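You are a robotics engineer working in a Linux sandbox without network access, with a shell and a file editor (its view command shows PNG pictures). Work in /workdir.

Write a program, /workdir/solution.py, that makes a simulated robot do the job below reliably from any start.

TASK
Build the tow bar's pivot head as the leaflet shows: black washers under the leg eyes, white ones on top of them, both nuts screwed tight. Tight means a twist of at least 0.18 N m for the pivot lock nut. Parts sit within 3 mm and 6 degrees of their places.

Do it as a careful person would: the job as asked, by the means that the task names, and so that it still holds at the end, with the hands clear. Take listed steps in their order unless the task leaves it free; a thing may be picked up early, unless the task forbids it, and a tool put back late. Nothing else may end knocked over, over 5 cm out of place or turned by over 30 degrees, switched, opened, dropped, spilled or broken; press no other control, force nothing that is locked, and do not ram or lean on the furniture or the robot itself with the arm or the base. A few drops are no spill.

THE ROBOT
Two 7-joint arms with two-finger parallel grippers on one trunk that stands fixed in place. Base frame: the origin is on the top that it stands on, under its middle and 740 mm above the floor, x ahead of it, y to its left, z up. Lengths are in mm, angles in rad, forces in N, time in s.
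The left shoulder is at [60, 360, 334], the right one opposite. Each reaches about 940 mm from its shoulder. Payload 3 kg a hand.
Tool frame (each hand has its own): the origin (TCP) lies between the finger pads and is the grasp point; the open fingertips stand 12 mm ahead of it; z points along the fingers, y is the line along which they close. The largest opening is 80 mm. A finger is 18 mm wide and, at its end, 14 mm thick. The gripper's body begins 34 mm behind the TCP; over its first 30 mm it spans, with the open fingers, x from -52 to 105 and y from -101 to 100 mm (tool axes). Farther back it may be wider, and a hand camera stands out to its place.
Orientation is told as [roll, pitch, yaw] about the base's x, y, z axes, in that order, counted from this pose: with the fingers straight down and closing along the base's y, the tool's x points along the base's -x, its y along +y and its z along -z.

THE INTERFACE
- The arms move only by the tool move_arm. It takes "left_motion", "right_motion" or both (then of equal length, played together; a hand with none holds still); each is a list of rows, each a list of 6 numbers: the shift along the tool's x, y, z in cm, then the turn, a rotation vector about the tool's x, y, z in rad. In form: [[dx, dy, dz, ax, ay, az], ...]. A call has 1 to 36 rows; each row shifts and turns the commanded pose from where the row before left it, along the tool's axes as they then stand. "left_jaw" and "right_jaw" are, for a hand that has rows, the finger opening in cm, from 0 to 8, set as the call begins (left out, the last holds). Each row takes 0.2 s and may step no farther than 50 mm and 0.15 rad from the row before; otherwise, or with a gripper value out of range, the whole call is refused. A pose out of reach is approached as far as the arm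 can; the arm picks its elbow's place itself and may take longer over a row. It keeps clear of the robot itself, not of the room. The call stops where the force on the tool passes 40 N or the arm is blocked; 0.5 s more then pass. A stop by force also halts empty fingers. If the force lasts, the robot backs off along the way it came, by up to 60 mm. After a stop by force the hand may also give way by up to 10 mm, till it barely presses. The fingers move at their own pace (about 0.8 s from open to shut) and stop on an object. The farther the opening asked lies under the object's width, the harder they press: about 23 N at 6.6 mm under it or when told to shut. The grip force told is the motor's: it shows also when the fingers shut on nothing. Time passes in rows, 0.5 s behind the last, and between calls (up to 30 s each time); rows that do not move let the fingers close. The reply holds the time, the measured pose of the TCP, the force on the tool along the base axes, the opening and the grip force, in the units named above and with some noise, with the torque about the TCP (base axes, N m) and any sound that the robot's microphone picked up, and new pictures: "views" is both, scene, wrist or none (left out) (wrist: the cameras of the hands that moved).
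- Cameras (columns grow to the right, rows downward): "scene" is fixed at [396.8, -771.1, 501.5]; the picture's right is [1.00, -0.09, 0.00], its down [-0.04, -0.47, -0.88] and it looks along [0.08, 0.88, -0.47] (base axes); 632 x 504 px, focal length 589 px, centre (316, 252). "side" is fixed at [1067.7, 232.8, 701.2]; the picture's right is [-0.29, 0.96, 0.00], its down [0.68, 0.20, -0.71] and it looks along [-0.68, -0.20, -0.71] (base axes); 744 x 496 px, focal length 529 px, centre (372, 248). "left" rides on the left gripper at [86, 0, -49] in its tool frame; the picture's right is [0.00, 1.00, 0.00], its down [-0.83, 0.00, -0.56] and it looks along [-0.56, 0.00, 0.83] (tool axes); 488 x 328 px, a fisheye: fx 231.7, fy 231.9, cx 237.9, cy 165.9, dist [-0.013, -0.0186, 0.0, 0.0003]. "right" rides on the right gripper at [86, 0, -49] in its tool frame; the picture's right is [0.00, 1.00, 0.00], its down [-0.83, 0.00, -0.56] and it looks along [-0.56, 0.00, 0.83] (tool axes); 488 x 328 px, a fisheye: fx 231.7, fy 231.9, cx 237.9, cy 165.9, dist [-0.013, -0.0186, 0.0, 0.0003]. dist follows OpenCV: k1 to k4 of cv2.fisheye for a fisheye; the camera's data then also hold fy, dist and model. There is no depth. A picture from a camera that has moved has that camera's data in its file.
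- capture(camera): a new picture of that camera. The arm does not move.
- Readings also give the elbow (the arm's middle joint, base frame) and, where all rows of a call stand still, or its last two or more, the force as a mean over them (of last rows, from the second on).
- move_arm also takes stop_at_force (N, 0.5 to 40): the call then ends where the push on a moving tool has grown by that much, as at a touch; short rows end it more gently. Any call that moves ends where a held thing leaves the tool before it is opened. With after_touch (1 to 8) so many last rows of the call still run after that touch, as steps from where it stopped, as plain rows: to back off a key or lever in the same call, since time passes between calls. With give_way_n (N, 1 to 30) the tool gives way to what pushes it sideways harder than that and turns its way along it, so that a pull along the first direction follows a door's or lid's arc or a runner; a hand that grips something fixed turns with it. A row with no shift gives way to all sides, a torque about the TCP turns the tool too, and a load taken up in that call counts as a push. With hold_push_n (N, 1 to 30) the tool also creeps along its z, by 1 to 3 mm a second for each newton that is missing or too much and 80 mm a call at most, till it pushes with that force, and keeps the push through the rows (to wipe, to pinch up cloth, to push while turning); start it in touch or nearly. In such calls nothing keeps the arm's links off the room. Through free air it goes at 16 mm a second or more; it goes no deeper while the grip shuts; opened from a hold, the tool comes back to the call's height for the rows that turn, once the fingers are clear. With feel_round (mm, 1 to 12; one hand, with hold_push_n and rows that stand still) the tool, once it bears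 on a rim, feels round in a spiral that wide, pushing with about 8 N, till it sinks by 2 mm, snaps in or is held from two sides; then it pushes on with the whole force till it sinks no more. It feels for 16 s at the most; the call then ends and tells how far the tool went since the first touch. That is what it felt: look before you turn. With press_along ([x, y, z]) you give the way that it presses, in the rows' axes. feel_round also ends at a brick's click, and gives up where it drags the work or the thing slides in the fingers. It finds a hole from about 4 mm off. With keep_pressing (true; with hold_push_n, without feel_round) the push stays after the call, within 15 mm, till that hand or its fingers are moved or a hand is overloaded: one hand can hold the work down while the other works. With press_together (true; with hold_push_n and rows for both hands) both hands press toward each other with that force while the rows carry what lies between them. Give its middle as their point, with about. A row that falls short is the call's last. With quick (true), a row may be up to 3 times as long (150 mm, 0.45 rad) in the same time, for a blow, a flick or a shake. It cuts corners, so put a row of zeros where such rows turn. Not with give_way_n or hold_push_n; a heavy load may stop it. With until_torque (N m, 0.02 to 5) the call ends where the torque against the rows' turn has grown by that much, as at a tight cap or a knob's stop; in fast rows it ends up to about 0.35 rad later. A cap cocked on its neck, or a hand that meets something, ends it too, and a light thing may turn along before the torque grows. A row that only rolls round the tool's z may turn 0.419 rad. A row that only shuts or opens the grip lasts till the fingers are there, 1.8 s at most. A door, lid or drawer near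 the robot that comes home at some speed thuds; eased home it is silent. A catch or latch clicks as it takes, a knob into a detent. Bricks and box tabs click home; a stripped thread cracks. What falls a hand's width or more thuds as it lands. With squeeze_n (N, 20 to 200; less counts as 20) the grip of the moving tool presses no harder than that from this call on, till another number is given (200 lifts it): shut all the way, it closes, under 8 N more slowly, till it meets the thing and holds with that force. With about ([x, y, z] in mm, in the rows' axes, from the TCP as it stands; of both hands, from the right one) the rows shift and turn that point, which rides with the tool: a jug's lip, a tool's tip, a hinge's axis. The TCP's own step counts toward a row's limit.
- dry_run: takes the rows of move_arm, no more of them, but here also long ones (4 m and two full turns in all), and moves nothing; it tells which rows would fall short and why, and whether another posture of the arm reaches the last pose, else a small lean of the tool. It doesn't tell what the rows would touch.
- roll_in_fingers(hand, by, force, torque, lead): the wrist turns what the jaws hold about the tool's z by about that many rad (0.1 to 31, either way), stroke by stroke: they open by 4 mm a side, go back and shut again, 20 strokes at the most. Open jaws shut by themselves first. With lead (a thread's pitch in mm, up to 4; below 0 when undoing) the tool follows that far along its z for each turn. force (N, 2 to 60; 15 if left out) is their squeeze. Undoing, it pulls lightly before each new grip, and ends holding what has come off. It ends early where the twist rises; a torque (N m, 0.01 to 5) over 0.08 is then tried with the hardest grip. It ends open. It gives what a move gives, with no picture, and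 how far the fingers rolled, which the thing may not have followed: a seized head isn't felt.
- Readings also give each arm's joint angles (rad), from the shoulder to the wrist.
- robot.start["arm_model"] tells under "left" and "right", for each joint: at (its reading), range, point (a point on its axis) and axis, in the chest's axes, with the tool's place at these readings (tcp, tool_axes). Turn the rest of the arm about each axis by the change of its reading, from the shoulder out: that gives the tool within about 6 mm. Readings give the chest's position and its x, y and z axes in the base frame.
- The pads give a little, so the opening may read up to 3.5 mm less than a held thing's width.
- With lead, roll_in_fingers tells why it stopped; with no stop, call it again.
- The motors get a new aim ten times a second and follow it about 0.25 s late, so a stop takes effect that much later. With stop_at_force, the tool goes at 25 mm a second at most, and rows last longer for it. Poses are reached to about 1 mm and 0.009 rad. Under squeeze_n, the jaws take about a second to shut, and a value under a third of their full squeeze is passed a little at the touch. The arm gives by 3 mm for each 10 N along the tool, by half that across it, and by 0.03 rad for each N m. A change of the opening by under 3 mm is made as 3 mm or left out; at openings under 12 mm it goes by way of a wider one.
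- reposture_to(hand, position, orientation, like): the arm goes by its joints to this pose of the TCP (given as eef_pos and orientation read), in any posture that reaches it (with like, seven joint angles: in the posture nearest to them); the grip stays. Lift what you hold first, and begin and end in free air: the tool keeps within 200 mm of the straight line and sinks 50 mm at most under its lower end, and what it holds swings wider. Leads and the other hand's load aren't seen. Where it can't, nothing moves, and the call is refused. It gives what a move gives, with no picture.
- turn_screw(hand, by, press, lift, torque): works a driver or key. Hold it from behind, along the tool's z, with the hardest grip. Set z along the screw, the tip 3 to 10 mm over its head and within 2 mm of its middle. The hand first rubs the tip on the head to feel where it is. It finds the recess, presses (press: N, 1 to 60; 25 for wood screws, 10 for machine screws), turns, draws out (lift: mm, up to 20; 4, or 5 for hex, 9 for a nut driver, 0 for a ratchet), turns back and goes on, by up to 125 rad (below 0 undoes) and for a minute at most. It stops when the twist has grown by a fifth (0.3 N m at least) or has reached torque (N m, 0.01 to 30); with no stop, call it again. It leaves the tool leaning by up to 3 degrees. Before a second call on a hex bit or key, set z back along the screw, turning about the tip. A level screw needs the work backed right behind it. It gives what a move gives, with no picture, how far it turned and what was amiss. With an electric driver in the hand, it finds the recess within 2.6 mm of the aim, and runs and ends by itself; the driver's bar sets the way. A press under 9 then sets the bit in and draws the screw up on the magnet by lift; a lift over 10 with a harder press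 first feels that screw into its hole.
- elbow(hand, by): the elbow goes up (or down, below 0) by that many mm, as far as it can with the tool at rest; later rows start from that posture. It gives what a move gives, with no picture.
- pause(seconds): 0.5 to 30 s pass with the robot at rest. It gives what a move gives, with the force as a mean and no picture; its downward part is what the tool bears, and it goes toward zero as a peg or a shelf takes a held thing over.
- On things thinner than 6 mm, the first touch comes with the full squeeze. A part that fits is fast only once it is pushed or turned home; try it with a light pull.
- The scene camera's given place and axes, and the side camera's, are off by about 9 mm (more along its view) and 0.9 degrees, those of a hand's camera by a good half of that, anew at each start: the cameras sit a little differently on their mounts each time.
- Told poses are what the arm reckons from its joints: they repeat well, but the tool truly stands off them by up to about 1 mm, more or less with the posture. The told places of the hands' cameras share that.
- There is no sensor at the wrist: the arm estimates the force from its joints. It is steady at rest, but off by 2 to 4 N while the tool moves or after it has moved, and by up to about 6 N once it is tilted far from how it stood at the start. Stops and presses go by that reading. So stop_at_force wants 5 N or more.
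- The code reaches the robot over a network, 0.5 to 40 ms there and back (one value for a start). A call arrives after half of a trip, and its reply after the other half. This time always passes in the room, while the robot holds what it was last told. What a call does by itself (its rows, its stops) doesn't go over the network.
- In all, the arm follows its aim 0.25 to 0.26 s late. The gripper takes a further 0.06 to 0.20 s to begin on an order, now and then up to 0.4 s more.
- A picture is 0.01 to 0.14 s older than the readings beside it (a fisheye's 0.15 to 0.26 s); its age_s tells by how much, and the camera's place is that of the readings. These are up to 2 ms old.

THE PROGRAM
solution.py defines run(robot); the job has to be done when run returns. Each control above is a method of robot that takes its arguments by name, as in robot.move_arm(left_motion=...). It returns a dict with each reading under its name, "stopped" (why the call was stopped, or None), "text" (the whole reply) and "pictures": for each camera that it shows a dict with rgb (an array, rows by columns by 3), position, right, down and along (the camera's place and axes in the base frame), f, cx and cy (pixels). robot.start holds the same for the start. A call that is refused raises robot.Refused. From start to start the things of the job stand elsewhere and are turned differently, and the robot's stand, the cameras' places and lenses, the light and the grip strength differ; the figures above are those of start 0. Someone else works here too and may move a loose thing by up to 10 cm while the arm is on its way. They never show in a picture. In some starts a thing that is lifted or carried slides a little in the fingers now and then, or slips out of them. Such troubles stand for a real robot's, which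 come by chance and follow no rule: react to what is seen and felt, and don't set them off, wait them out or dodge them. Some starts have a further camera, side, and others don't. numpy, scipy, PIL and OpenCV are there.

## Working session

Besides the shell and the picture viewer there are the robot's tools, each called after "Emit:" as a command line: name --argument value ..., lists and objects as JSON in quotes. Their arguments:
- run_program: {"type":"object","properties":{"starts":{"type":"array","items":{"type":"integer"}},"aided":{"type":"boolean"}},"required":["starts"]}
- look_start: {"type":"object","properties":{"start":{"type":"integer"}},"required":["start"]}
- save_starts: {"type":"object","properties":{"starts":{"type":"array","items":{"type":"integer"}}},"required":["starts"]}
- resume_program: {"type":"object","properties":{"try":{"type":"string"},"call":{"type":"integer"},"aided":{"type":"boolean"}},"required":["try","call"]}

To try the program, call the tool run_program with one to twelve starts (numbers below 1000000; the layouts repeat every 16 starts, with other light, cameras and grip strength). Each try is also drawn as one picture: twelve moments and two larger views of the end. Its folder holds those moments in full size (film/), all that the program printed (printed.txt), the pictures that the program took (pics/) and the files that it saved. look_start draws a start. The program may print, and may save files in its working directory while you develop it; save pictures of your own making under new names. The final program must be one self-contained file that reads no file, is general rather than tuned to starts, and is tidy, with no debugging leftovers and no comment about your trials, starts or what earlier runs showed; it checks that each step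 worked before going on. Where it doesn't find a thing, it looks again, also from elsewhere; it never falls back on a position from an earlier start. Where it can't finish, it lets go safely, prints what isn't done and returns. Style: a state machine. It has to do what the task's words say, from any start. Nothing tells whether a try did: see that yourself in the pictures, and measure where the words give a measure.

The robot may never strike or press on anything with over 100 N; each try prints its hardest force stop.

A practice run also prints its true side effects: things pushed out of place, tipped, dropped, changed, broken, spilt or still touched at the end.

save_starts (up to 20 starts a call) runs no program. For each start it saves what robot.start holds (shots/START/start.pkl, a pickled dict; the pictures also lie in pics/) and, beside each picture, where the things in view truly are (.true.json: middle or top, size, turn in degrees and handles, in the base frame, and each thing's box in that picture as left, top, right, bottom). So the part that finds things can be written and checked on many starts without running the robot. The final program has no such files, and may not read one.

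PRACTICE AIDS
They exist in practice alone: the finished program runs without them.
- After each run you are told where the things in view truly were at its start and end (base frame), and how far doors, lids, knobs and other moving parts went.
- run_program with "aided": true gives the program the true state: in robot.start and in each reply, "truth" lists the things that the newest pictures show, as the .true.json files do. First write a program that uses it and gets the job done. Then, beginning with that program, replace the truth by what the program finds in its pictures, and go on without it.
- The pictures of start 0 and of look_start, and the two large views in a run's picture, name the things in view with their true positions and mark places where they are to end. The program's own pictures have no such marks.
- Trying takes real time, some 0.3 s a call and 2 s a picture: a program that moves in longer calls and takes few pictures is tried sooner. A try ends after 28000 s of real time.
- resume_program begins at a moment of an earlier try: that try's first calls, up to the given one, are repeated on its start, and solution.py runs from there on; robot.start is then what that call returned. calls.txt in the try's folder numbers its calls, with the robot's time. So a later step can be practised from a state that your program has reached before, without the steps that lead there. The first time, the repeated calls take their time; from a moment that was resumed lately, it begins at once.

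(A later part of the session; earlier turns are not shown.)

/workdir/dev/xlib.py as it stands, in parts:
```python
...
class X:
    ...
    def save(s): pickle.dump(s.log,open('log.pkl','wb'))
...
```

Emit:
run_program --starts '[174,176,177,178,179,183]'

```text
start 174: the program ran to its end; ended at 1227 s after 826 calls; force stops 0; side effects: none; picture: runs/059_start174/film.png
truly, at the start (base frame, mm): tow bar yoke middle [396.0, 43.0, 37.0], turned 45.0 degrees; pivot bushing middle [134.0, -148.0, 20.0], turned 45.0 degrees; black thrust washer middle [290.0, -283.0, 15.0], turned 45.0 degrees; leg eye middle [614.0, 110.0, 16.0], turned 45.0 degrees; white thrust washer middle [237.0, -230.0, 15.0], turned 45.0 degrees; pivot bolt washer middle [71.0, -120.0, 2.0], turned -63.0 degrees; pivot bushing middle [219.0, -64.0, 20.0], turned 45.0 degrees; black thrust washer middle [354.0, -219.0, 15.0], turned 45.0 degrees; leg eye middle [668.0, 164.0, 16.0], turned 45.0 degrees; white thrust washer middle [301.0, -166.0, 15.0], turned 45.0 degrees; pivot bolt washer middle [453.0, -149.0, 2.0], turned -83.0 degrees; leg bumper middle [177.0, -106.0, 18.0], turned 45.0 degrees; yoke top plate middle [569.0, 251.0, 17.0], turned 45.0 degrees; pivot lock nut middle [749.0, 176.0, 12.0], turned 45.0 degrees; pivot lock nut middle [696.0, 229.0, 12.0], turned 45.0 degrees; pivot leg tray middle [629.0, 191.0, 7.0], turned 45.0 degrees
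truly, at the end (base frame, mm): tow bar yoke middle [394.0, 44.0, 37.0], turned 45.0 degrees; pivot bushing middle [409.0, -36.0, 27.0], turned 178.0 degrees; black thrust washer middle [409.0, -36.0, 14.0], turned 150.0 degrees; leg eye middle [425.0, -67.0, 27.0], turned 28.0 degrees; white thrust washer middle [474.0, 30.0, 41.0], turned -58.0 degrees; pivot bolt washer middle [409.0, -35.0, 52.0], turned -20.0 degrees; pivot bushing middle [473.0, 30.0, 27.0], turned -88.0 degrees; black thrust washer middle [474.0, 30.0, 14.0], turned -46.0 degrees; leg eye middle [504.0, 13.0, 27.0], turned 62.0 degrees; white thrust washer middle [409.0, -36.0, 41.0], turned 166.0 degrees; pivot bolt washer middle [473.0, 29.0, 52.0], turned 146.0 degrees; leg bumper middle [441.0, -3.0, 26.0], turned 89.0 degrees; yoke top plate middle [441.0, -2.0, 47.0], turned 45.0 degrees; pivot lock nut middle [409.0, -36.0, 62.0], turned -128.0 degrees; pivot lock nut middle [474.0, 30.0, 62.0], turned -127.0 degrees; pivot leg tray middle [629.0, 191.0, 7.0], turned 45.0 degrees
The pivot head is built and both nuts are tight.

start 176: the program ran to its end; ended at 1376 s after 825 calls; force stops 0; side effects: none; picture: runs/059_start176/film.png
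truly, at the start (base frame, mm): tow bar yoke middle [396.0, 43.0, 37.0], turned 45.0 degrees; pivot bushing middle [134.0, -148.0, 20.0], turned 45.0 degrees; black thrust washer middle [290.0, -283.0, 15.0], turned 45.0 degrees; leg eye middle [614.0, 110.0, 16.0], turned 45.0 degrees; white thrust washer middle [237.0, -230.0, 15.0], turned 45.0 degrees; pivot bolt washer middle [388.0, -278.0, 2.0], turned 96.0 degrees; pivot bushing middle [219.0, -64.0, 20.0], turned 45.0 degrees; black thrust washer middle [354.0, -219.0, 15.0], turned 45.0 degrees; leg eye middle [668.0, 164.0, 16.0], turned 45.0 degrees; white thrust washer middle [301.0, -166.0, 15.0], turned 45.0 degrees; pivot bolt washer middle [304.0, -35.0, 2.0], turned -50.0 degrees; leg bumper middle [177.0, -106.0, 18.0], turned 45.0 degrees; yoke top plate middle [569.0, 251.0, 17.0], turned 45.0 degrees; pivot lock nut middle [749.0, 176.0, 12.0], turned 45.0 degrees; pivot lock nut middle [696.0, 229.0, 12.0], turned 45.0 degrees; pivot leg tray middle [629.0, 191.0, 7.0], turned 45.0 degrees
truly, at the end (base frame, mm): tow bar yoke middle [395.0, 43.0, 37.0], turned 46.0 degrees; pivot bushing middle [410.0, -36.0, 28.0], turned -94.0 degrees; black thrust washer middle [474.0, 30.0, 14.0], turned -58.0 degrees; leg eye middle [425.0, -66.0, 27.0], turned 27.0 degrees; white thrust washer middle [410.0, -35.0, 41.0], turned -94.0 degrees; pivot bolt washer middle [420.0, -41.0, 66.0], turned 49.0 degrees; pivot bushing middle [474.0, 30.0, 28.0], turned -86.0 degrees; black thrust washer middle [410.0, -36.0, 14.0], turned 164.0 degrees; leg eye middle [505.0, 15.0, 27.0], turned 64.0 degrees; white thrust washer middle [475.0, 30.0, 41.0], turned -58.0 degrees; pivot bolt washer middle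 [475.0, 30.0, 53.0], turned 130.0 degrees; leg bumper middle [442.0, -3.0, 26.0], turned 91.0 degrees; yoke top plate middle [442.0, -3.0, 47.0], turned 46.0 degrees; pivot lock nut middle [749.0, 176.0, 12.0], turned 45.0 degrees; pivot lock nut middle [696.0, 229.0, 12.0], turned 45.0 degrees; pivot head leaflet middle [176.0, 230.0, 133.0], turned 49.0 degrees
Stopped: could not make out a bolt washer. Not done: bolt washer, lock nut, lock nut

start 177: the program ran to its end; ended at 1195 s after 779 calls; force stops 0; side effects: none; picture: runs/059_start177/film.png
truly, at the start (base frame, mm): tow bar yoke middle [392.0, 5.0, 37.0], turned 42.0 degrees; pivot bushing middle [113.0, -125.0, 20.0], turned 42.0 degrees; black thrust washer middle [263.0, -266.0, 15.0], turned 42.0 degrees; leg eye middle [614.0, 110.0, 16.0], turned 45.0 degrees; white thrust washer middle [212.0, -211.0, 15.0], turned 42.0 degrees; pivot bolt washer middle [90.0, -173.0, 10.0], turned -5.0 degrees; pivot bushing middle [202.0, -44.0, 20.0], turned 42.0 degrees; black thrust washer middle [329.0, -205.0, 15.0], turned 42.0 degrees; leg eye middle [668.0, 164.0, 16.0], turned 45.0 degrees; white thrust washer middle [279.0, -150.0, 15.0], turned 42.0 degrees; pivot bolt washer middle [492.0, -138.0, 2.0], turned -130.0 degrees; leg bumper middle [158.0, -84.0, 18.0], turned 42.0 degrees; yoke top plate middle [569.0, 251.0, 17.0], turned 45.0 degrees; pivot lock nut middle [749.0, 176.0, 12.0], turned 45.0 degrees; pivot lock nut middle [696.0, 229.0, 12.0], turned 45.0 degrees; pivot leg tray middle [629.0, 191.0, 7.0], turned 45.0 degrees
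truly, at the end (base frame, mm): tow bar yoke middle [390.0, 7.0, 37.0], turned 42.0 degrees; pivot bushing middle [400.0, -73.0, 27.0], turned 174.0 degrees; black thrust washer middle [469.0, -12.0, 14.0], turned -83.0 degrees; leg eye middle [414.0, -105.0, 27.0], turned 24.0 degrees; white thrust washer middle [469.0, -13.0, 41.0], turned -67.0 degrees; pivot bolt washer middle [399.0, -73.0, 52.0], turned 122.0 degrees; pivot bushing middle [469.0, -12.0, 27.0], turned -92.0 degrees; black thrust washer middle [400.0, -74.0, 14.0], turned 160.0 degrees; leg eye middle [498.0, -31.0, 27.0], turned 58.0 degrees; white thrust washer middle [400.0, -74.0, 41.0], turned 159.0 degrees; pivot bolt washer middle [468.0, -13.0, 52.0], turned -76.0 degrees; leg bumper middle [434.0, -43.0, 26.0], turned 69.0 degrees; yoke top plate middle [435.0, -43.0, 47.0], turned 41.0 degrees; pivot lock nut middle [400.0, -74.0, 62.0], turned -130.0 degrees; pivot lock nut middle [469.0, -12.0, 62.0], turned -129.0 degrees; pivot washer tray middle [232.0, -166.0, 7.0], turned 42.0 degrees
The pivot head is built and both nuts are tight.

start 178: the program ran to its end; ended at 1212 s after 782 calls; force stops 0; side effects: none; picture: runs/059_start178/film.png
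truly, at the start (base frame, mm): tow bar yoke middle [411.0, 9.0, 37.0], turned 47.0 degrees; pivot bushing middle [149.0, -166.0, 20.0], turned 45.0 degrees; black thrust washer middle [305.0, -300.0, 15.0], turned 45.0 degrees; leg eye middle [614.0, 110.0, 16.0], turned 45.0 degrees; white thrust washer middle [252.0, -247.0, 15.0], turned 45.0 degrees; pivot bolt washer middle [380.0, -301.0, 10.0], turned -160.0 degrees; pivot bushing middle [234.0, -81.0, 20.0], turned 45.0 degrees; black thrust washer middle [369.0, -236.0, 15.0], turned 45.0 degrees; leg eye middle [668.0, 164.0, 16.0], turned 45.0 degrees; white thrust washer middle [316.0, -183.0, 15.0], turned 45.0 degrees; pivot bolt washer middle [465.0, -145.0, 2.0], turned -162.0 degrees; leg bumper middle [192.0, -123.0, 18.0], turned 45.0 degrees; yoke top plate middle [569.0, 251.0, 17.0], turned 45.0 degrees; pivot lock nut middle [749.0, 176.0, 12.0], turned 45.0 degrees; pivot lock nut middle [696.0, 229.0, 12.0], turned 45.0 degrees; pivot leg tray middle [629.0, 191.0, 7.0], turned 45.0 degrees
truly, at the end (base frame, mm): tow bar yoke middle [410.0, 9.0, 37.0], turned 47.0 degrees; pivot bushing middle [427.0, -70.0, 28.0], turned -179.0 degrees; black thrust washer middle [427.0, -70.0, 14.0], turned -72.0 degrees; leg eye middle [445.0, -100.0, 27.0], turned 31.0 degrees; white thrust washer middle [427.0, -70.0, 41.0], turned -74.0 degrees; pivot bolt washer middle [427.0, -70.0, 52.0], turned -35.0 degrees; pivot bushing middle [490.0, -2.0, 28.0], turned -85.0 degrees; black thrust washer middle [490.0, -2.0, 14.0], turned -75.0 degrees; leg eye middle [521.0, -17.0, 27.0], turned 65.0 degrees; white thrust washer middle [490.0, -3.0, 41.0], turned -59.0 degrees; pivot bolt washer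 middle [490.0, -2.0, 52.0], turned -78.0 degrees; leg bumper middle [459.0, -36.0, 26.0], turned 93.0 degrees; yoke top plate middle [458.0, -35.0, 47.0], turned 47.0 degrees; pivot lock nut middle [427.0, -70.0, 62.0], turned -123.0 degrees; pivot lock nut middle [490.0, -2.0, 62.0], turned -121.0 degrees; pivot washer tray middle [270.0, -201.0, 7.0], turned 45.0 degrees
The pivot head is built and both nuts are tight.

start 179: the program ran to its end; ended at 1287 s after 945 calls; force stops 0; side effects: none; picture: runs/059_start179/film.png
truly, at the start (base frame, mm): tow bar yoke middle [396.0, 18.0, 37.0], turned 40.0 degrees; pivot bushing middle [134.0, -148.0, 20.0], turned 45.0 degrees; black thrust washer middle [290.0, -283.0, 15.0], turned 45.0 degrees; leg eye middle [614.0, 110.0, 16.0], turned 45.0 degrees; white thrust washer middle [237.0, -230.0, 15.0], turned 45.0 degrees; pivot bolt washer middle [360.0, -316.0, 2.0], turned -1.0 degrees; pivot bushing middle [219.0, -64.0, 20.0], turned 45.0 degrees; black thrust washer middle [354.0, -219.0, 15.0], turned 45.0 degrees; leg eye middle [668.0, 164.0, 16.0], turned 45.0 degrees; white thrust washer middle [301.0, -166.0, 15.0], turned 45.0 degrees; pivot bolt washer middle [332.0, -101.0, 9.0], turned -36.0 degrees; leg bumper middle [177.0, -106.0, 18.0], turned 45.0 degrees; yoke top plate middle [569.0, 251.0, 17.0], turned 45.0 degrees; pivot lock nut middle [749.0, 176.0, 12.0], turned 45.0 degrees; pivot lock nut middle [696.0, 229.0, 12.0], turned 45.0 degrees; brown bullet plug middle [546.0, 443.0, 7.0], turned -135.0 degrees
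truly, at the end (base frame, mm): tow bar yoke middle [395.0, 18.0, 37.0], turned 40.0 degrees; pivot bushing middle [403.0, -62.0, 27.0], turned 172.0 degrees; black thrust washer middle [402.0, -62.0, 14.0], turned -65.0 degrees; leg eye middle [416.0, -94.0, 27.0], turned 22.0 degrees; white thrust washer middle [473.0, -3.0, 41.0], turned -62.0 degrees; pivot bolt washer middle [402.0, -62.0, 52.0], turned -113.0 degrees; pivot bushing middle [473.0, -3.0, 27.0], turned -93.0 degrees; black thrust washer middle [472.0, -3.0, 14.0], turned -66.0 degrees; leg eye middle [502.0, -22.0, 27.0], turned 57.0 degrees; white thrust washer middle [403.0, -62.0, 41.0], turned 159.0 degrees; pivot bolt washer middle [474.0, -3.0, 52.0], turned -147.0 degrees; leg bumper middle [438.0, -33.0, 26.0], turned 85.0 degrees; yoke top plate middle [438.0, -32.0, 47.0], turned 39.0 degrees; pivot lock nut middle [403.0, -62.0, 62.0], turned -132.0 degrees; pivot lock nut middle [473.0, -3.0, 62.0], turned -133.0 degrees; pivot washer tray middle [255.0, -184.0, 7.0], turned 45.0 degrees
The pivot head is built and both nuts are tight.

start 183: the program ran to its end; ended at 1192 s after 804 calls; force stops 0; side effects: none; picture: runs/059_start183/film.png
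truly, at the start (base frame, mm): tow bar yoke middle [386.0, 12.0, 37.0], turned 51.0 degrees; pivot bushing middle [118.0, -117.0, 20.0], turned 42.0 degrees; black thrust washer middle [267.0, -259.0, 15.0], turned 42.0 degrees; leg eye middle [614.0, 110.0, 16.0], turned 45.0 degrees; white thrust washer middle [216.0, -203.0, 15.0], turned 42.0 degrees; pivot bolt washer middle [529.0, -148.0, 2.0], turned 38.0 degrees; pivot bushing middle [206.0, -36.0, 20.0], turned 42.0 degrees; black thrust washer middle [333.0, -198.0, 15.0], turned 42.0 degrees; leg eye middle [668.0, 164.0, 16.0], turned 45.0 degrees; white thrust washer middle [283.0, -142.0, 15.0], turned 42.0 degrees; pivot bolt washer middle [337.0, -122.0, 12.0], turned 111.0 degrees; leg bumper middle [162.0, -77.0, 18.0], turned 42.0 degrees; yoke top plate middle [569.0, 251.0, 17.0], turned 45.0 degrees; pivot lock nut middle [749.0, 176.0, 12.0], turned 45.0 degrees; pivot lock nut middle [696.0, 229.0, 12.0], turned 45.0 degrees; brown bullet plug middle [546.0, 443.0, 7.0], turned -135.0 degrees
truly, at the end (base frame, mm): tow bar yoke middle [386.0, 12.0, 37.0], turned 51.0 degrees; pivot bushing middle [466.0, 6.0, 27.0], turned 159.0 degrees; black thrust washer middle [409.0, -65.0, 14.0], turned 169.0 degrees; leg eye middle [498.0, -6.0, 27.0], turned 69.0 degrees; white thrust washer middle [467.0, 6.0, 41.0], turned -57.0 degrees; pivot bolt washer middle [467.0, 6.0, 52.0], turned -122.0 degrees; pivot bushing middle [409.0, -65.0, 28.0], turned -161.0 degrees; black thrust washer middle [467.0, 6.0, 14.0], turned -56.0 degrees; leg eye middle [428.0, -94.0, 27.0], turned 34.0 degrees; white thrust washer middle [409.0, -66.0, 41.0], turned 139.0 degrees; pivot bolt washer middle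 [409.0, -66.0, 52.0], turned -118.0 degrees; leg bumper middle [437.0, -30.0, 26.0], turned 78.0 degrees; yoke top plate middle [438.0, -29.0, 47.0], turned 51.0 degrees; pivot lock nut middle [409.0, -65.0, 62.0], turned -176.0 degrees; pivot lock nut middle [467.0, 6.0, 62.0], turned 180.0 degrees; pivot washer tray middle [236.0, -158.0, 7.0], turned 42.0 degrees
The pivot head is built and both nuts are tight.
```

View /workdir/runs/059_start176/film.png

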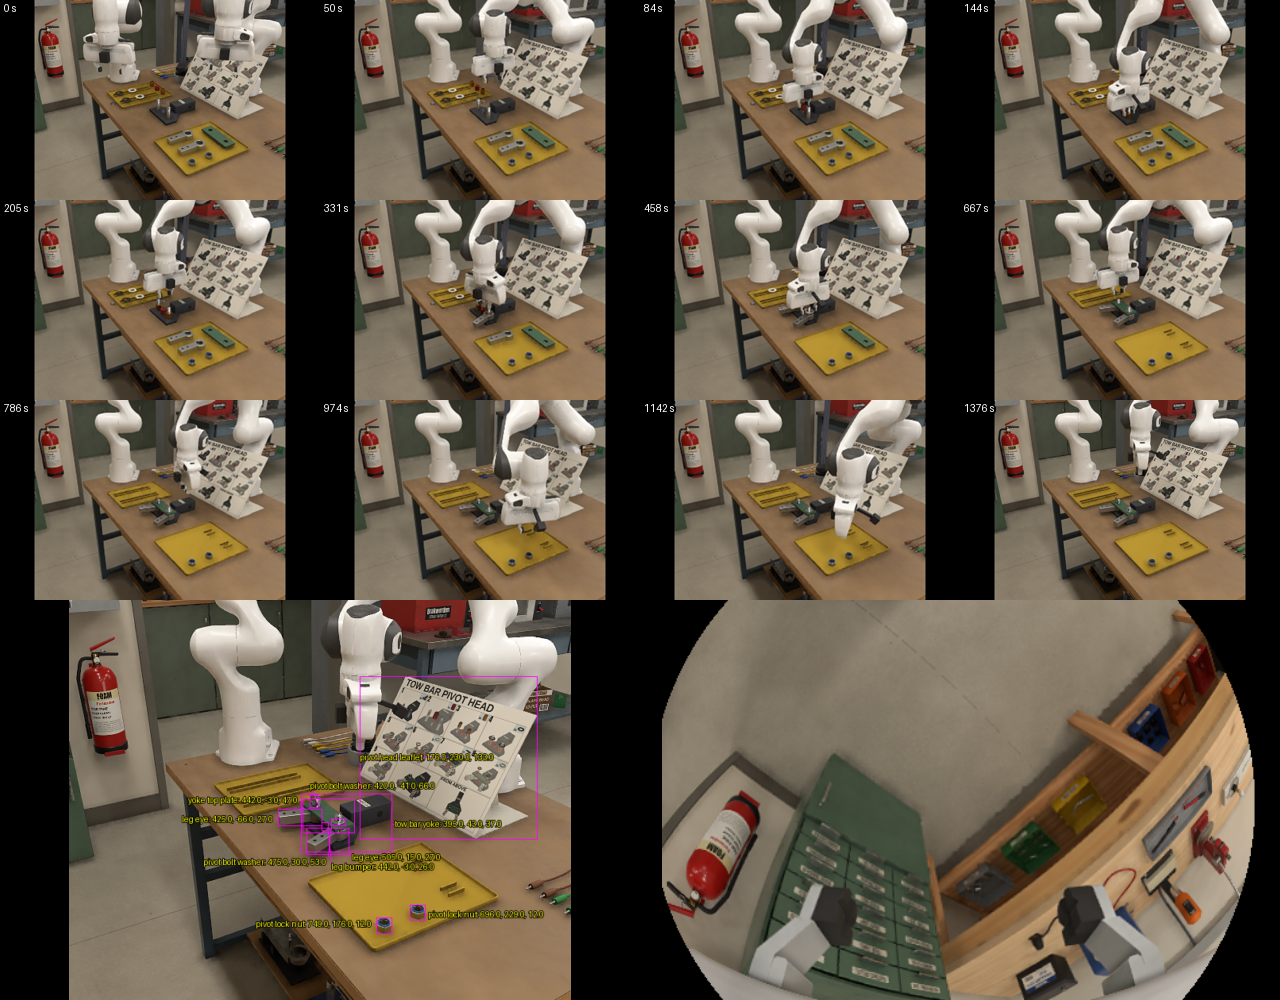

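Emit:
run_program --starts '[175,180,181,184,185,187]'

```text
start 175: the program ran to its end; ended at 1125 s after 1261 calls; force stops 0; side effects: none; picture: runs/060_start175/film.png
truly, at the start (base frame, mm): tow bar yoke middle [396.0, 43.0, 37.0], turned 45.0 degrees; pivot bushing middle [134.0, -148.0, 20.0], turned 45.0 degrees; black thrust washer middle [290.0, -283.0, 15.0], turned 45.0 degrees; leg eye middle [614.0, 110.0, 16.0], turned 45.0 degrees; white thrust washer middle [237.0, -230.0, 15.0], turned 45.0 degrees; pivot bolt washer middle [239.0, -394.0, 2.0], turned 160.0 degrees; pivot bushing middle [219.0, -64.0, 20.0], turned 45.0 degrees; black thrust washer middle [354.0, -219.0, 15.0], turned 45.0 degrees; leg eye middle [668.0, 164.0, 16.0], turned 45.0 degrees; white thrust washer middle [301.0, -166.0, 15.0], turned 45.0 degrees; pivot bolt washer middle [463.0, -145.0, 2.0], turned 140.0 degrees; leg bumper middle [177.0, -106.0, 18.0], turned 45.0 degrees; yoke top plate middle [569.0, 251.0, 17.0], turned 45.0 degrees; pivot lock nut middle [749.0, 176.0, 12.0], turned 45.0 degrees; pivot lock nut middle [696.0, 229.0, 12.0], turned 45.0 degrees; brown bullet plug middle [546.0, 443.0, 7.0], turned -135.0 degrees
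truly, at the end (base frame, mm): tow bar yoke middle [395.0, 43.0, 37.0], turned 45.0 degrees; pivot bushing middle [410.0, -36.0, 28.0], turned -132.0 degrees; black thrust washer middle [409.0, -36.0, 14.0], turned 165.0 degrees; leg eye middle [425.0, -68.0, 27.0], turned 26.0 degrees; white thrust washer middle [475.0, 28.0, 41.0], turned -62.0 degrees; pivot bolt washer middle [410.0, -36.0, 52.0], turned -127.0 degrees; pivot bushing middle [475.0, 28.0, 28.0], turned -88.0 degrees; black thrust washer middle [474.0, 28.0, 14.0], turned -60.0 degrees; leg eye middle [505.0, 12.0, 27.0], turned 63.0 degrees; white thrust washer middle [410.0, -37.0, 41.0], turned 151.0 degrees; pivot bolt washer middle [476.0, 28.0, 52.0], turned -59.0 degrees; leg bumper middle [442.0, -5.0, 26.0], turned 90.0 degrees; yoke top plate middle [442.0, -4.0, 47.0], turned 45.0 degrees; pivot lock nut middle [410.0, -37.0, 62.0], turned 177.0 degrees; pivot lock nut middle [475.0, 28.0, 62.0], turned -123.0 degrees; pivot leg tray middle [629.0, 191.0, 7.0], turned 45.0 degrees
The pivot head is built and both nuts are tight.

start 180: the program ran to its end; ended at 1036 s after 684 calls; force stops 0; side effects: none; picture: runs/060_start180/film.png
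truly, at the start (base frame, mm): tow bar yoke middle [406.0, 15.0, 37.0], turned 45.0 degrees; pivot bushing middle [137.0, -159.0, 20.0], turned 46.0 degrees; black thrust washer middle [295.0, -290.0, 15.0], turned 46.0 degrees; leg eye middle [614.0, 110.0, 16.0], turned 45.0 degrees; white thrust washer middle [241.0, -238.0, 15.0], turned 46.0 degrees; pivot bolt washer middle [587.0, -77.0, 2.0], turned -159.0 degrees; pivot bushing middle [220.0, -72.0, 20.0], turned 46.0 degrees; black thrust washer middle [357.0, -225.0, 15.0], turned 46.0 degrees; leg eye middle [668.0, 164.0, 16.0], turned 45.0 degrees; white thrust washer middle [303.0, -173.0, 15.0], turned 46.0 degrees; pivot bolt washer middle [360.0, -107.0, 2.0], turned 167.0 degrees; leg bumper middle [178.0, -116.0, 18.0], turned 46.0 degrees; yoke top plate middle [569.0, 251.0, 17.0], turned 45.0 degrees; pivot lock nut middle [749.0, 176.0, 12.0], turned 45.0 degrees; pivot lock nut middle [696.0, 229.0, 12.0], turned 45.0 degrees; pivot leg tray middle [629.0, 191.0, 7.0], turned 45.0 degrees
truly, at the end (base frame, mm): tow bar yoke middle [406.0, 15.0, 37.0], turned 45.0 degrees; pivot bushing middle [420.0, -64.0, 27.0], turned 177.0 degrees; black thrust washer middle [420.0, -64.0, 14.0], turned -75.0 degrees; leg eye middle [435.0, -95.0, 27.0], turned 26.0 degrees; white thrust washer middle [420.0, -65.0, 41.0], turned -61.0 degrees; pivot bolt washer middle [485.0, -1.0, 52.0], turned 140.0 degrees; pivot bushing middle [485.0, 0.0, 27.0], turned -88.0 degrees; black thrust washer middle [485.0, -1.0, 14.0], turned -60.0 degrees; leg eye middle [516.0, -16.0, 27.0], turned 62.0 degrees; white thrust washer middle [486.0, 0.0, 41.0], turned -61.0 degrees; pivot bolt washer middle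 [420.0, -65.0, 52.0], turned 179.0 degrees; leg bumper middle [452.0, -32.0, 26.0], turned 90.0 degrees; yoke top plate middle [452.0, -32.0, 47.0], turned 44.0 degrees; pivot lock nut middle [420.0, -65.0, 62.0], turned -128.0 degrees; pivot lock nut middle [485.0, 0.0, 62.0], turned -127.0 degrees; pivot washer tray middle [258.0, -192.0, 7.0], turned 46.0 degrees
The pivot head is built and both nuts are tight.

start 181: the program ran to its end; ended at 1212 s after 1124 calls; force stops 0; side effects: none; picture: runs/060_start181/film.png
truly, at the start (base frame, mm): tow bar yoke middle [350.0, -12.0, 37.0], turned 44.0 degrees; pivot bushing middle [103.0, -196.0, 20.0], turned 46.0 degrees; black thrust washer middle [262.0, -327.0, 15.0], turned 46.0 degrees; leg eye middle [579.0, 75.0, 16.0], turned 45.0 degrees; white thrust washer middle [207.0, -275.0, 15.0], turned 46.0 degrees; pivot bolt washer middle [459.0, -199.0, 2.0], turned -39.0 degrees; pivot bushing middle [186.0, -109.0, 20.0], turned 46.0 degrees; black thrust washer middle [324.0, -261.0, 15.0], turned 46.0 degrees; leg eye middle [632.0, 128.0, 16.0], turned 45.0 degrees; white thrust washer middle [269.0, -210.0, 15.0], turned 46.0 degrees; pivot bolt washer middle [250.0, -153.0, 6.0], turned -17.0 degrees; leg bumper middle [144.0, -153.0, 18.0], turned 46.0 degrees; yoke top plate middle [534.0, 216.0, 17.0], turned 45.0 degrees; pivot lock nut middle [713.0, 141.0, 12.0], turned 45.0 degrees; pivot lock nut middle [660.0, 194.0, 12.0], turned 45.0 degrees; pivot leg tray middle [594.0, 156.0, 7.0], turned 45.0 degrees
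truly, at the end (base frame, mm): tow bar yoke middle [350.0, -11.0, 37.0], turned 45.0 degrees; pivot bushing middle [364.0, -90.0, 28.0], turned -131.0 degrees; black thrust washer middle [364.0, -91.0, 14.0], turned 138.0 degrees; leg eye middle [380.0, -121.0, 27.0], turned 27.0 degrees; white thrust washer middle [365.0, -91.0, 41.0], turned -161.0 degrees; pivot bolt washer middle [364.0, -90.0, 52.0], turned -158.0 degrees; pivot bushing middle [429.0, -25.0, 28.0], turned -87.0 degrees; black thrust washer middle [429.0, -25.0, 14.0], turned -60.0 degrees; leg eye middle [460.0, -41.0, 27.0], turned 63.0 degrees; white thrust washer middle [429.0, -25.0, 41.0], turned -74.0 degrees; pivot bolt washer middle [430.0, -25.0, 52.0], turned -32.0 degrees; leg bumper middle [396.0, -58.0, 26.0], turned 77.0 degrees; yoke top plate middle [396.0, -58.0, 47.0], turned 45.0 degrees; pivot lock nut middle [364.0, -90.0, 62.0], turned -1.0 degrees; pivot lock nut middle [429.0, -25.0, 62.0], turned -123.0 degrees; pivot washer tray middle [224.0, -229.0, 7.0], turned 47.0 degrees
The pivot head is built and both nuts are tight.

start 184: the program ran to its end; ended at 1190 s after 817 calls; force stops 0; side effects: none; picture: runs/060_start184/film.png
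truly, at the start (base frame, mm): tow bar yoke middle [389.0, 14.0, 37.0], turned 48.0 degrees; pivot bushing middle [135.0, -142.0, 20.0], turned 45.0 degrees; black thrust washer middle [290.0, -278.0, 15.0], turned 45.0 degrees; leg eye middle [614.0, 110.0, 16.0], turned 45.0 degrees; white thrust washer middle [237.0, -224.0, 15.0], turned 45.0 degrees; pivot bolt washer middle [47.0, -156.0, 2.0], turned -36.0 degrees; pivot bushing middle [221.0, -58.0, 20.0], turned 45.0 degrees; black thrust washer middle [354.0, -214.0, 15.0], turned 45.0 degrees; leg eye middle [668.0, 164.0, 16.0], turned 45.0 degrees; white thrust washer middle [301.0, -161.0, 15.0], turned 45.0 degrees; pivot bolt washer middle [235.0, 86.0, 2.0], turned 166.0 degrees; leg bumper middle [178.0, -100.0, 18.0], turned 45.0 degrees; yoke top plate middle [569.0, 251.0, 17.0], turned 45.0 degrees; pivot lock nut middle [749.0, 176.0, 12.0], turned 45.0 degrees; pivot lock nut middle [696.0, 229.0, 12.0], turned 45.0 degrees; pivot leg tray middle [629.0, 191.0, 7.0], turned 45.0 degrees
truly, at the end (base frame, mm): tow bar yoke middle [388.0, 15.0, 37.0], turned 48.0 degrees; pivot bushing middle [406.0, -63.0, 27.0], turned -178.0 degrees; black thrust washer middle [468.0, 5.0, 14.0], turned -74.0 degrees; leg eye middle [425.0, -93.0, 27.0], turned 32.0 degrees; white thrust washer middle [407.0, -64.0, 41.0], turned 152.0 degrees; pivot bolt washer middle [406.0, -63.0, 52.0], turned -124.0 degrees; pivot bushing middle [468.0, 5.0, 27.0], turned -87.0 degrees; black thrust washer middle [407.0, -63.0, 14.0], turned 170.0 degrees; leg eye middle [500.0, -10.0, 27.0], turned 63.0 degrees; white thrust washer middle [469.0, 5.0, 41.0], turned -57.0 degrees; pivot bolt washer middle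 [469.0, 5.0, 52.0], turned -150.0 degrees; leg bumper middle [438.0, -29.0, 26.0], turned 78.0 degrees; yoke top plate middle [438.0, -29.0, 47.0], turned 47.0 degrees; pivot lock nut middle [407.0, -63.0, 62.0], turned 179.0 degrees; pivot lock nut middle [468.0, 5.0, 62.0], turned 176.0 degrees; pivot washer tray middle [255.0, -178.0, 7.0], turned 45.0 degrees
The pivot head is built and both nuts are tight.

start 185: the program ran to its end; ended at 1122 s after 1071 calls; force stops 0; side effects: none; picture: runs/060_start185/film.png
truly, at the start (base frame, mm): tow bar yoke middle [339.0, -24.0, 37.0], turned 44.0 degrees; pivot bushing middle [108.0, -201.0, 20.0], turned 47.0 degrees; black thrust washer middle [269.0, -329.0, 15.0], turned 47.0 degrees; leg eye middle [579.0, 75.0, 16.0], turned 45.0 degrees; white thrust washer middle [213.0, -279.0, 15.0], turned 47.0 degrees; pivot bolt washer middle [493.0, -175.0, 2.0], turned -87.0 degrees; pivot bushing middle [189.0, -113.0, 20.0], turned 47.0 degrees; black thrust washer middle [330.0, -263.0, 15.0], turned 47.0 degrees; leg eye middle [632.0, 128.0, 16.0], turned 45.0 degrees; white thrust washer middle [274.0, -212.0, 15.0], turned 47.0 degrees; pivot bolt washer middle [410.0, -200.0, 2.0], turned 82.0 degrees; leg bumper middle [148.0, -157.0, 18.0], turned 47.0 degrees; yoke top plate middle [534.0, 216.0, 17.0], turned 45.0 degrees; pivot lock nut middle [713.0, 141.0, 12.0], turned 45.0 degrees; pivot lock nut middle [660.0, 194.0, 12.0], turned 45.0 degrees; pivot leg tray middle [594.0, 156.0, 7.0], turned 45.0 degrees
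truly, at the end (base frame, mm): tow bar yoke middle [339.0, -23.0, 37.0], turned 44.0 degrees; pivot bushing middle [352.0, -104.0, 27.0], turned 176.0 degrees; black thrust washer middle [352.0, -104.0, 14.0], turned 167.0 degrees; leg eye middle [367.0, -135.0, 27.0], turned 26.0 degrees; white thrust washer middle [418.0, -39.0, 41.0], turned -59.0 degrees; pivot bolt washer middle [352.0, -104.0, 52.0], turned -180.0 degrees; pivot bushing middle [418.0, -39.0, 27.0], turned 162.0 degrees; black thrust washer middle [417.0, -39.0, 14.0], turned -75.0 degrees; leg eye middle [448.0, -56.0, 27.0], turned 61.0 degrees; white thrust washer middle [352.0, -104.0, 41.0], turned 167.0 degrees; pivot bolt washer middle [418.0, -40.0, 52.0], turned 64.0 degrees; leg bumper middle [385.0, -71.0, 26.0], turned 91.0 degrees; yoke top plate middle [384.0, -71.0, 47.0], turned 44.0 degrees; pivot lock nut middle [352.0, -103.0, 62.0], turned 174.0 degrees; pivot lock nut middle [418.0, -39.0, 62.0], turned 173.0 degrees; pivot washer tray middle [229.0, -232.0, 7.0], turned 47.0 degrees
The pivot head is built and both nuts are tight.

start 187: the program ran to its end; ended at 1073 s after 755 calls; force stops 0; side effects: none; picture: runs/060_start187/film.png
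truly, at the start (base frame, mm): tow bar yoke middle [401.0, 21.0, 37.0], turned 39.0 degrees; pivot bushing middle [114.0, -133.0, 20.0], turned 48.0 degrees; black thrust washer middle [276.0, -259.0, 15.0], turned 48.0 degrees; leg eye middle [614.0, 110.0, 16.0], turned 45.0 degrees; white thrust washer middle [220.0, -209.0, 15.0], turned 48.0 degrees; pivot bolt washer middle [293.0, -368.0, 2.0], turned -64.0 degrees; pivot bushing middle [194.0, -44.0, 20.0], turned 48.0 degrees; black thrust washer middle [336.0, -193.0, 15.0], turned 48.0 degrees; leg eye middle [668.0, 164.0, 16.0], turned 45.0 degrees; white thrust washer middle [281.0, -142.0, 15.0], turned 48.0 degrees; pivot bolt washer middle [505.0, -114.0, 2.0], turned 6.0 degrees; leg bumper middle [154.0, -88.0, 18.0], turned 48.0 degrees; yoke top plate middle [569.0, 251.0, 17.0], turned 45.0 degrees; pivot lock nut middle [749.0, 176.0, 12.0], turned 45.0 degrees; pivot lock nut middle [696.0, 229.0, 12.0], turned 45.0 degrees; brown bullet plug middle [546.0, 443.0, 7.0], turned -135.0 degrees
truly, at the end (base frame, mm): tow bar yoke middle [400.0, 22.0, 37.0], turned 39.0 degrees; pivot bushing middle [405.0, -58.0, 28.0], turned 171.0 degrees; black thrust washer middle [477.0, -1.0, 14.0], turned -80.0 degrees; leg eye middle [418.0, -90.0, 27.0], turned 21.0 degrees; pivot bolt washer middle [405.0, -58.0, 52.0], turned 48.0 degrees; pivot bushing middle [477.0, -1.0, 27.0], turned -93.0 degrees; black thrust washer middle [406.0, -59.0, 14.0], turned 144.0 degrees; leg eye middle [507.0, -20.0, 27.0], turned 57.0 degrees; white thrust washer middle [406.0, -58.0, 41.0], turned -69.0 degrees; pivot bolt washer middle [478.0, -2.0, 52.0], turned 55.0 degrees; leg bumper middle [442.0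, -30.0, 26.0], turned 72.0 degrees; yoke top plate middle [441.0, -30.0, 47.0], turned 38.0 degrees; pivot lock nut middle [406.0, -59.0, 62.0], turned -130.0 degrees; pivot lock nut middle [477.0, -1.0, 62.0], turned -132.0 degrees; pivot washer tray middle [236.0, -162.0, 7.0], turned 48.0 degrees; pivot leg tray middle [629.0, 191.0, 7.0], turned 45.0 degrees
The pivot head is built and both nuts are tight.
```

```bash
cd /workdir; cmp solution.py tmp/final_v2.py && echo final; ls runs/060_start187/pics | grep png | wc -l; ls runs/060_start187/film; python3 - <<'E'
import glob
from PIL import Image, ImageDraw
fs=sorted(glob.glob('runs/060_start187/pics/*left.png'))
print(len(fs), fs[-1])
sel=fs[-48:]
W,H=244,164
im=Image.new('RGB',(W*8,H*6))
d=ImageDraw.Draw(im)
for i,f in enumerate(sel):
    im.paste(Image.open(f).convert('RGB').resize((W,H)),((i%8)*W,(i//8)*H))
    d.text(((i%8)*W+3,(i//8)*H+3),f.split('/')[-1][:3],fill='red')
im.save('tmp/sheet187.png')
E
```

```text
final
104
00_0s.png
01_37s.png
02_73s.png
03_127s.png
04_181s.png
05_254s.png
06_355s.png
07_498s.png
08_654s.png
09_807s.png
10_943s.png
11_1073s.png
101 runs/060_start187/pics/812_left.png
```

View /workdir/tmp/sheet187.png

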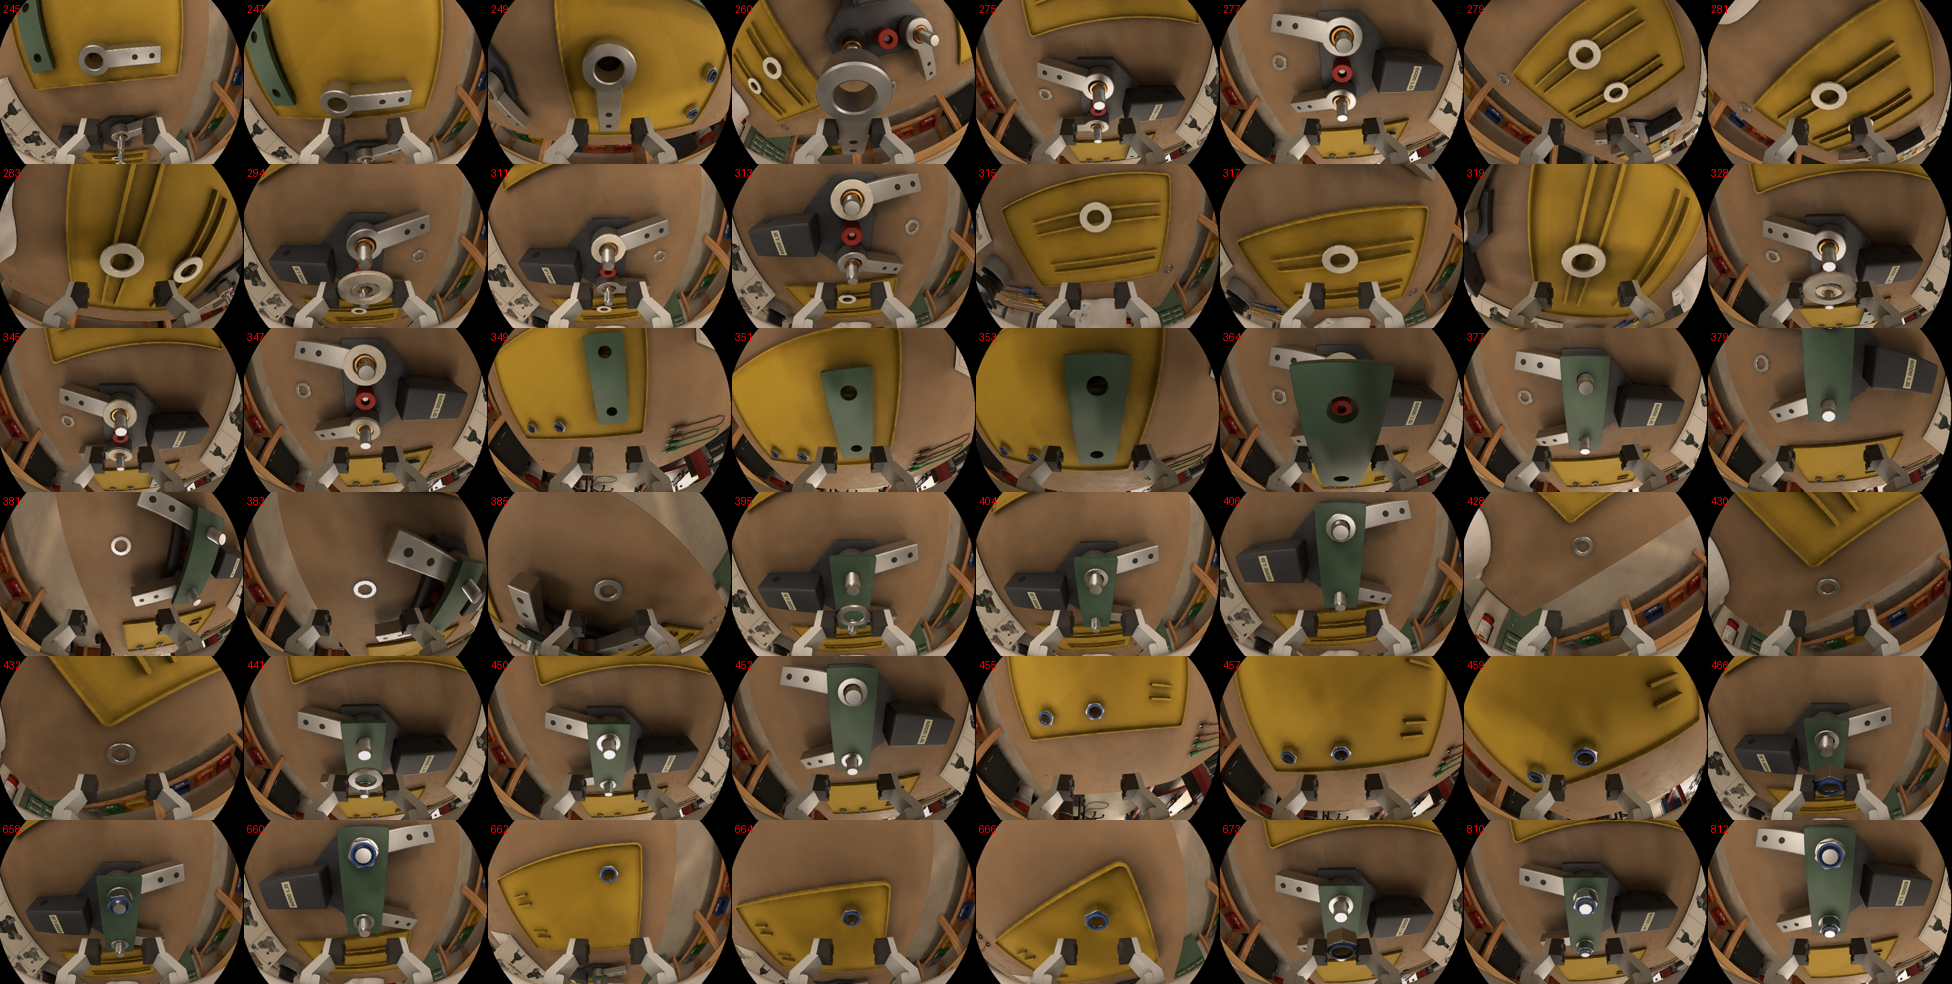

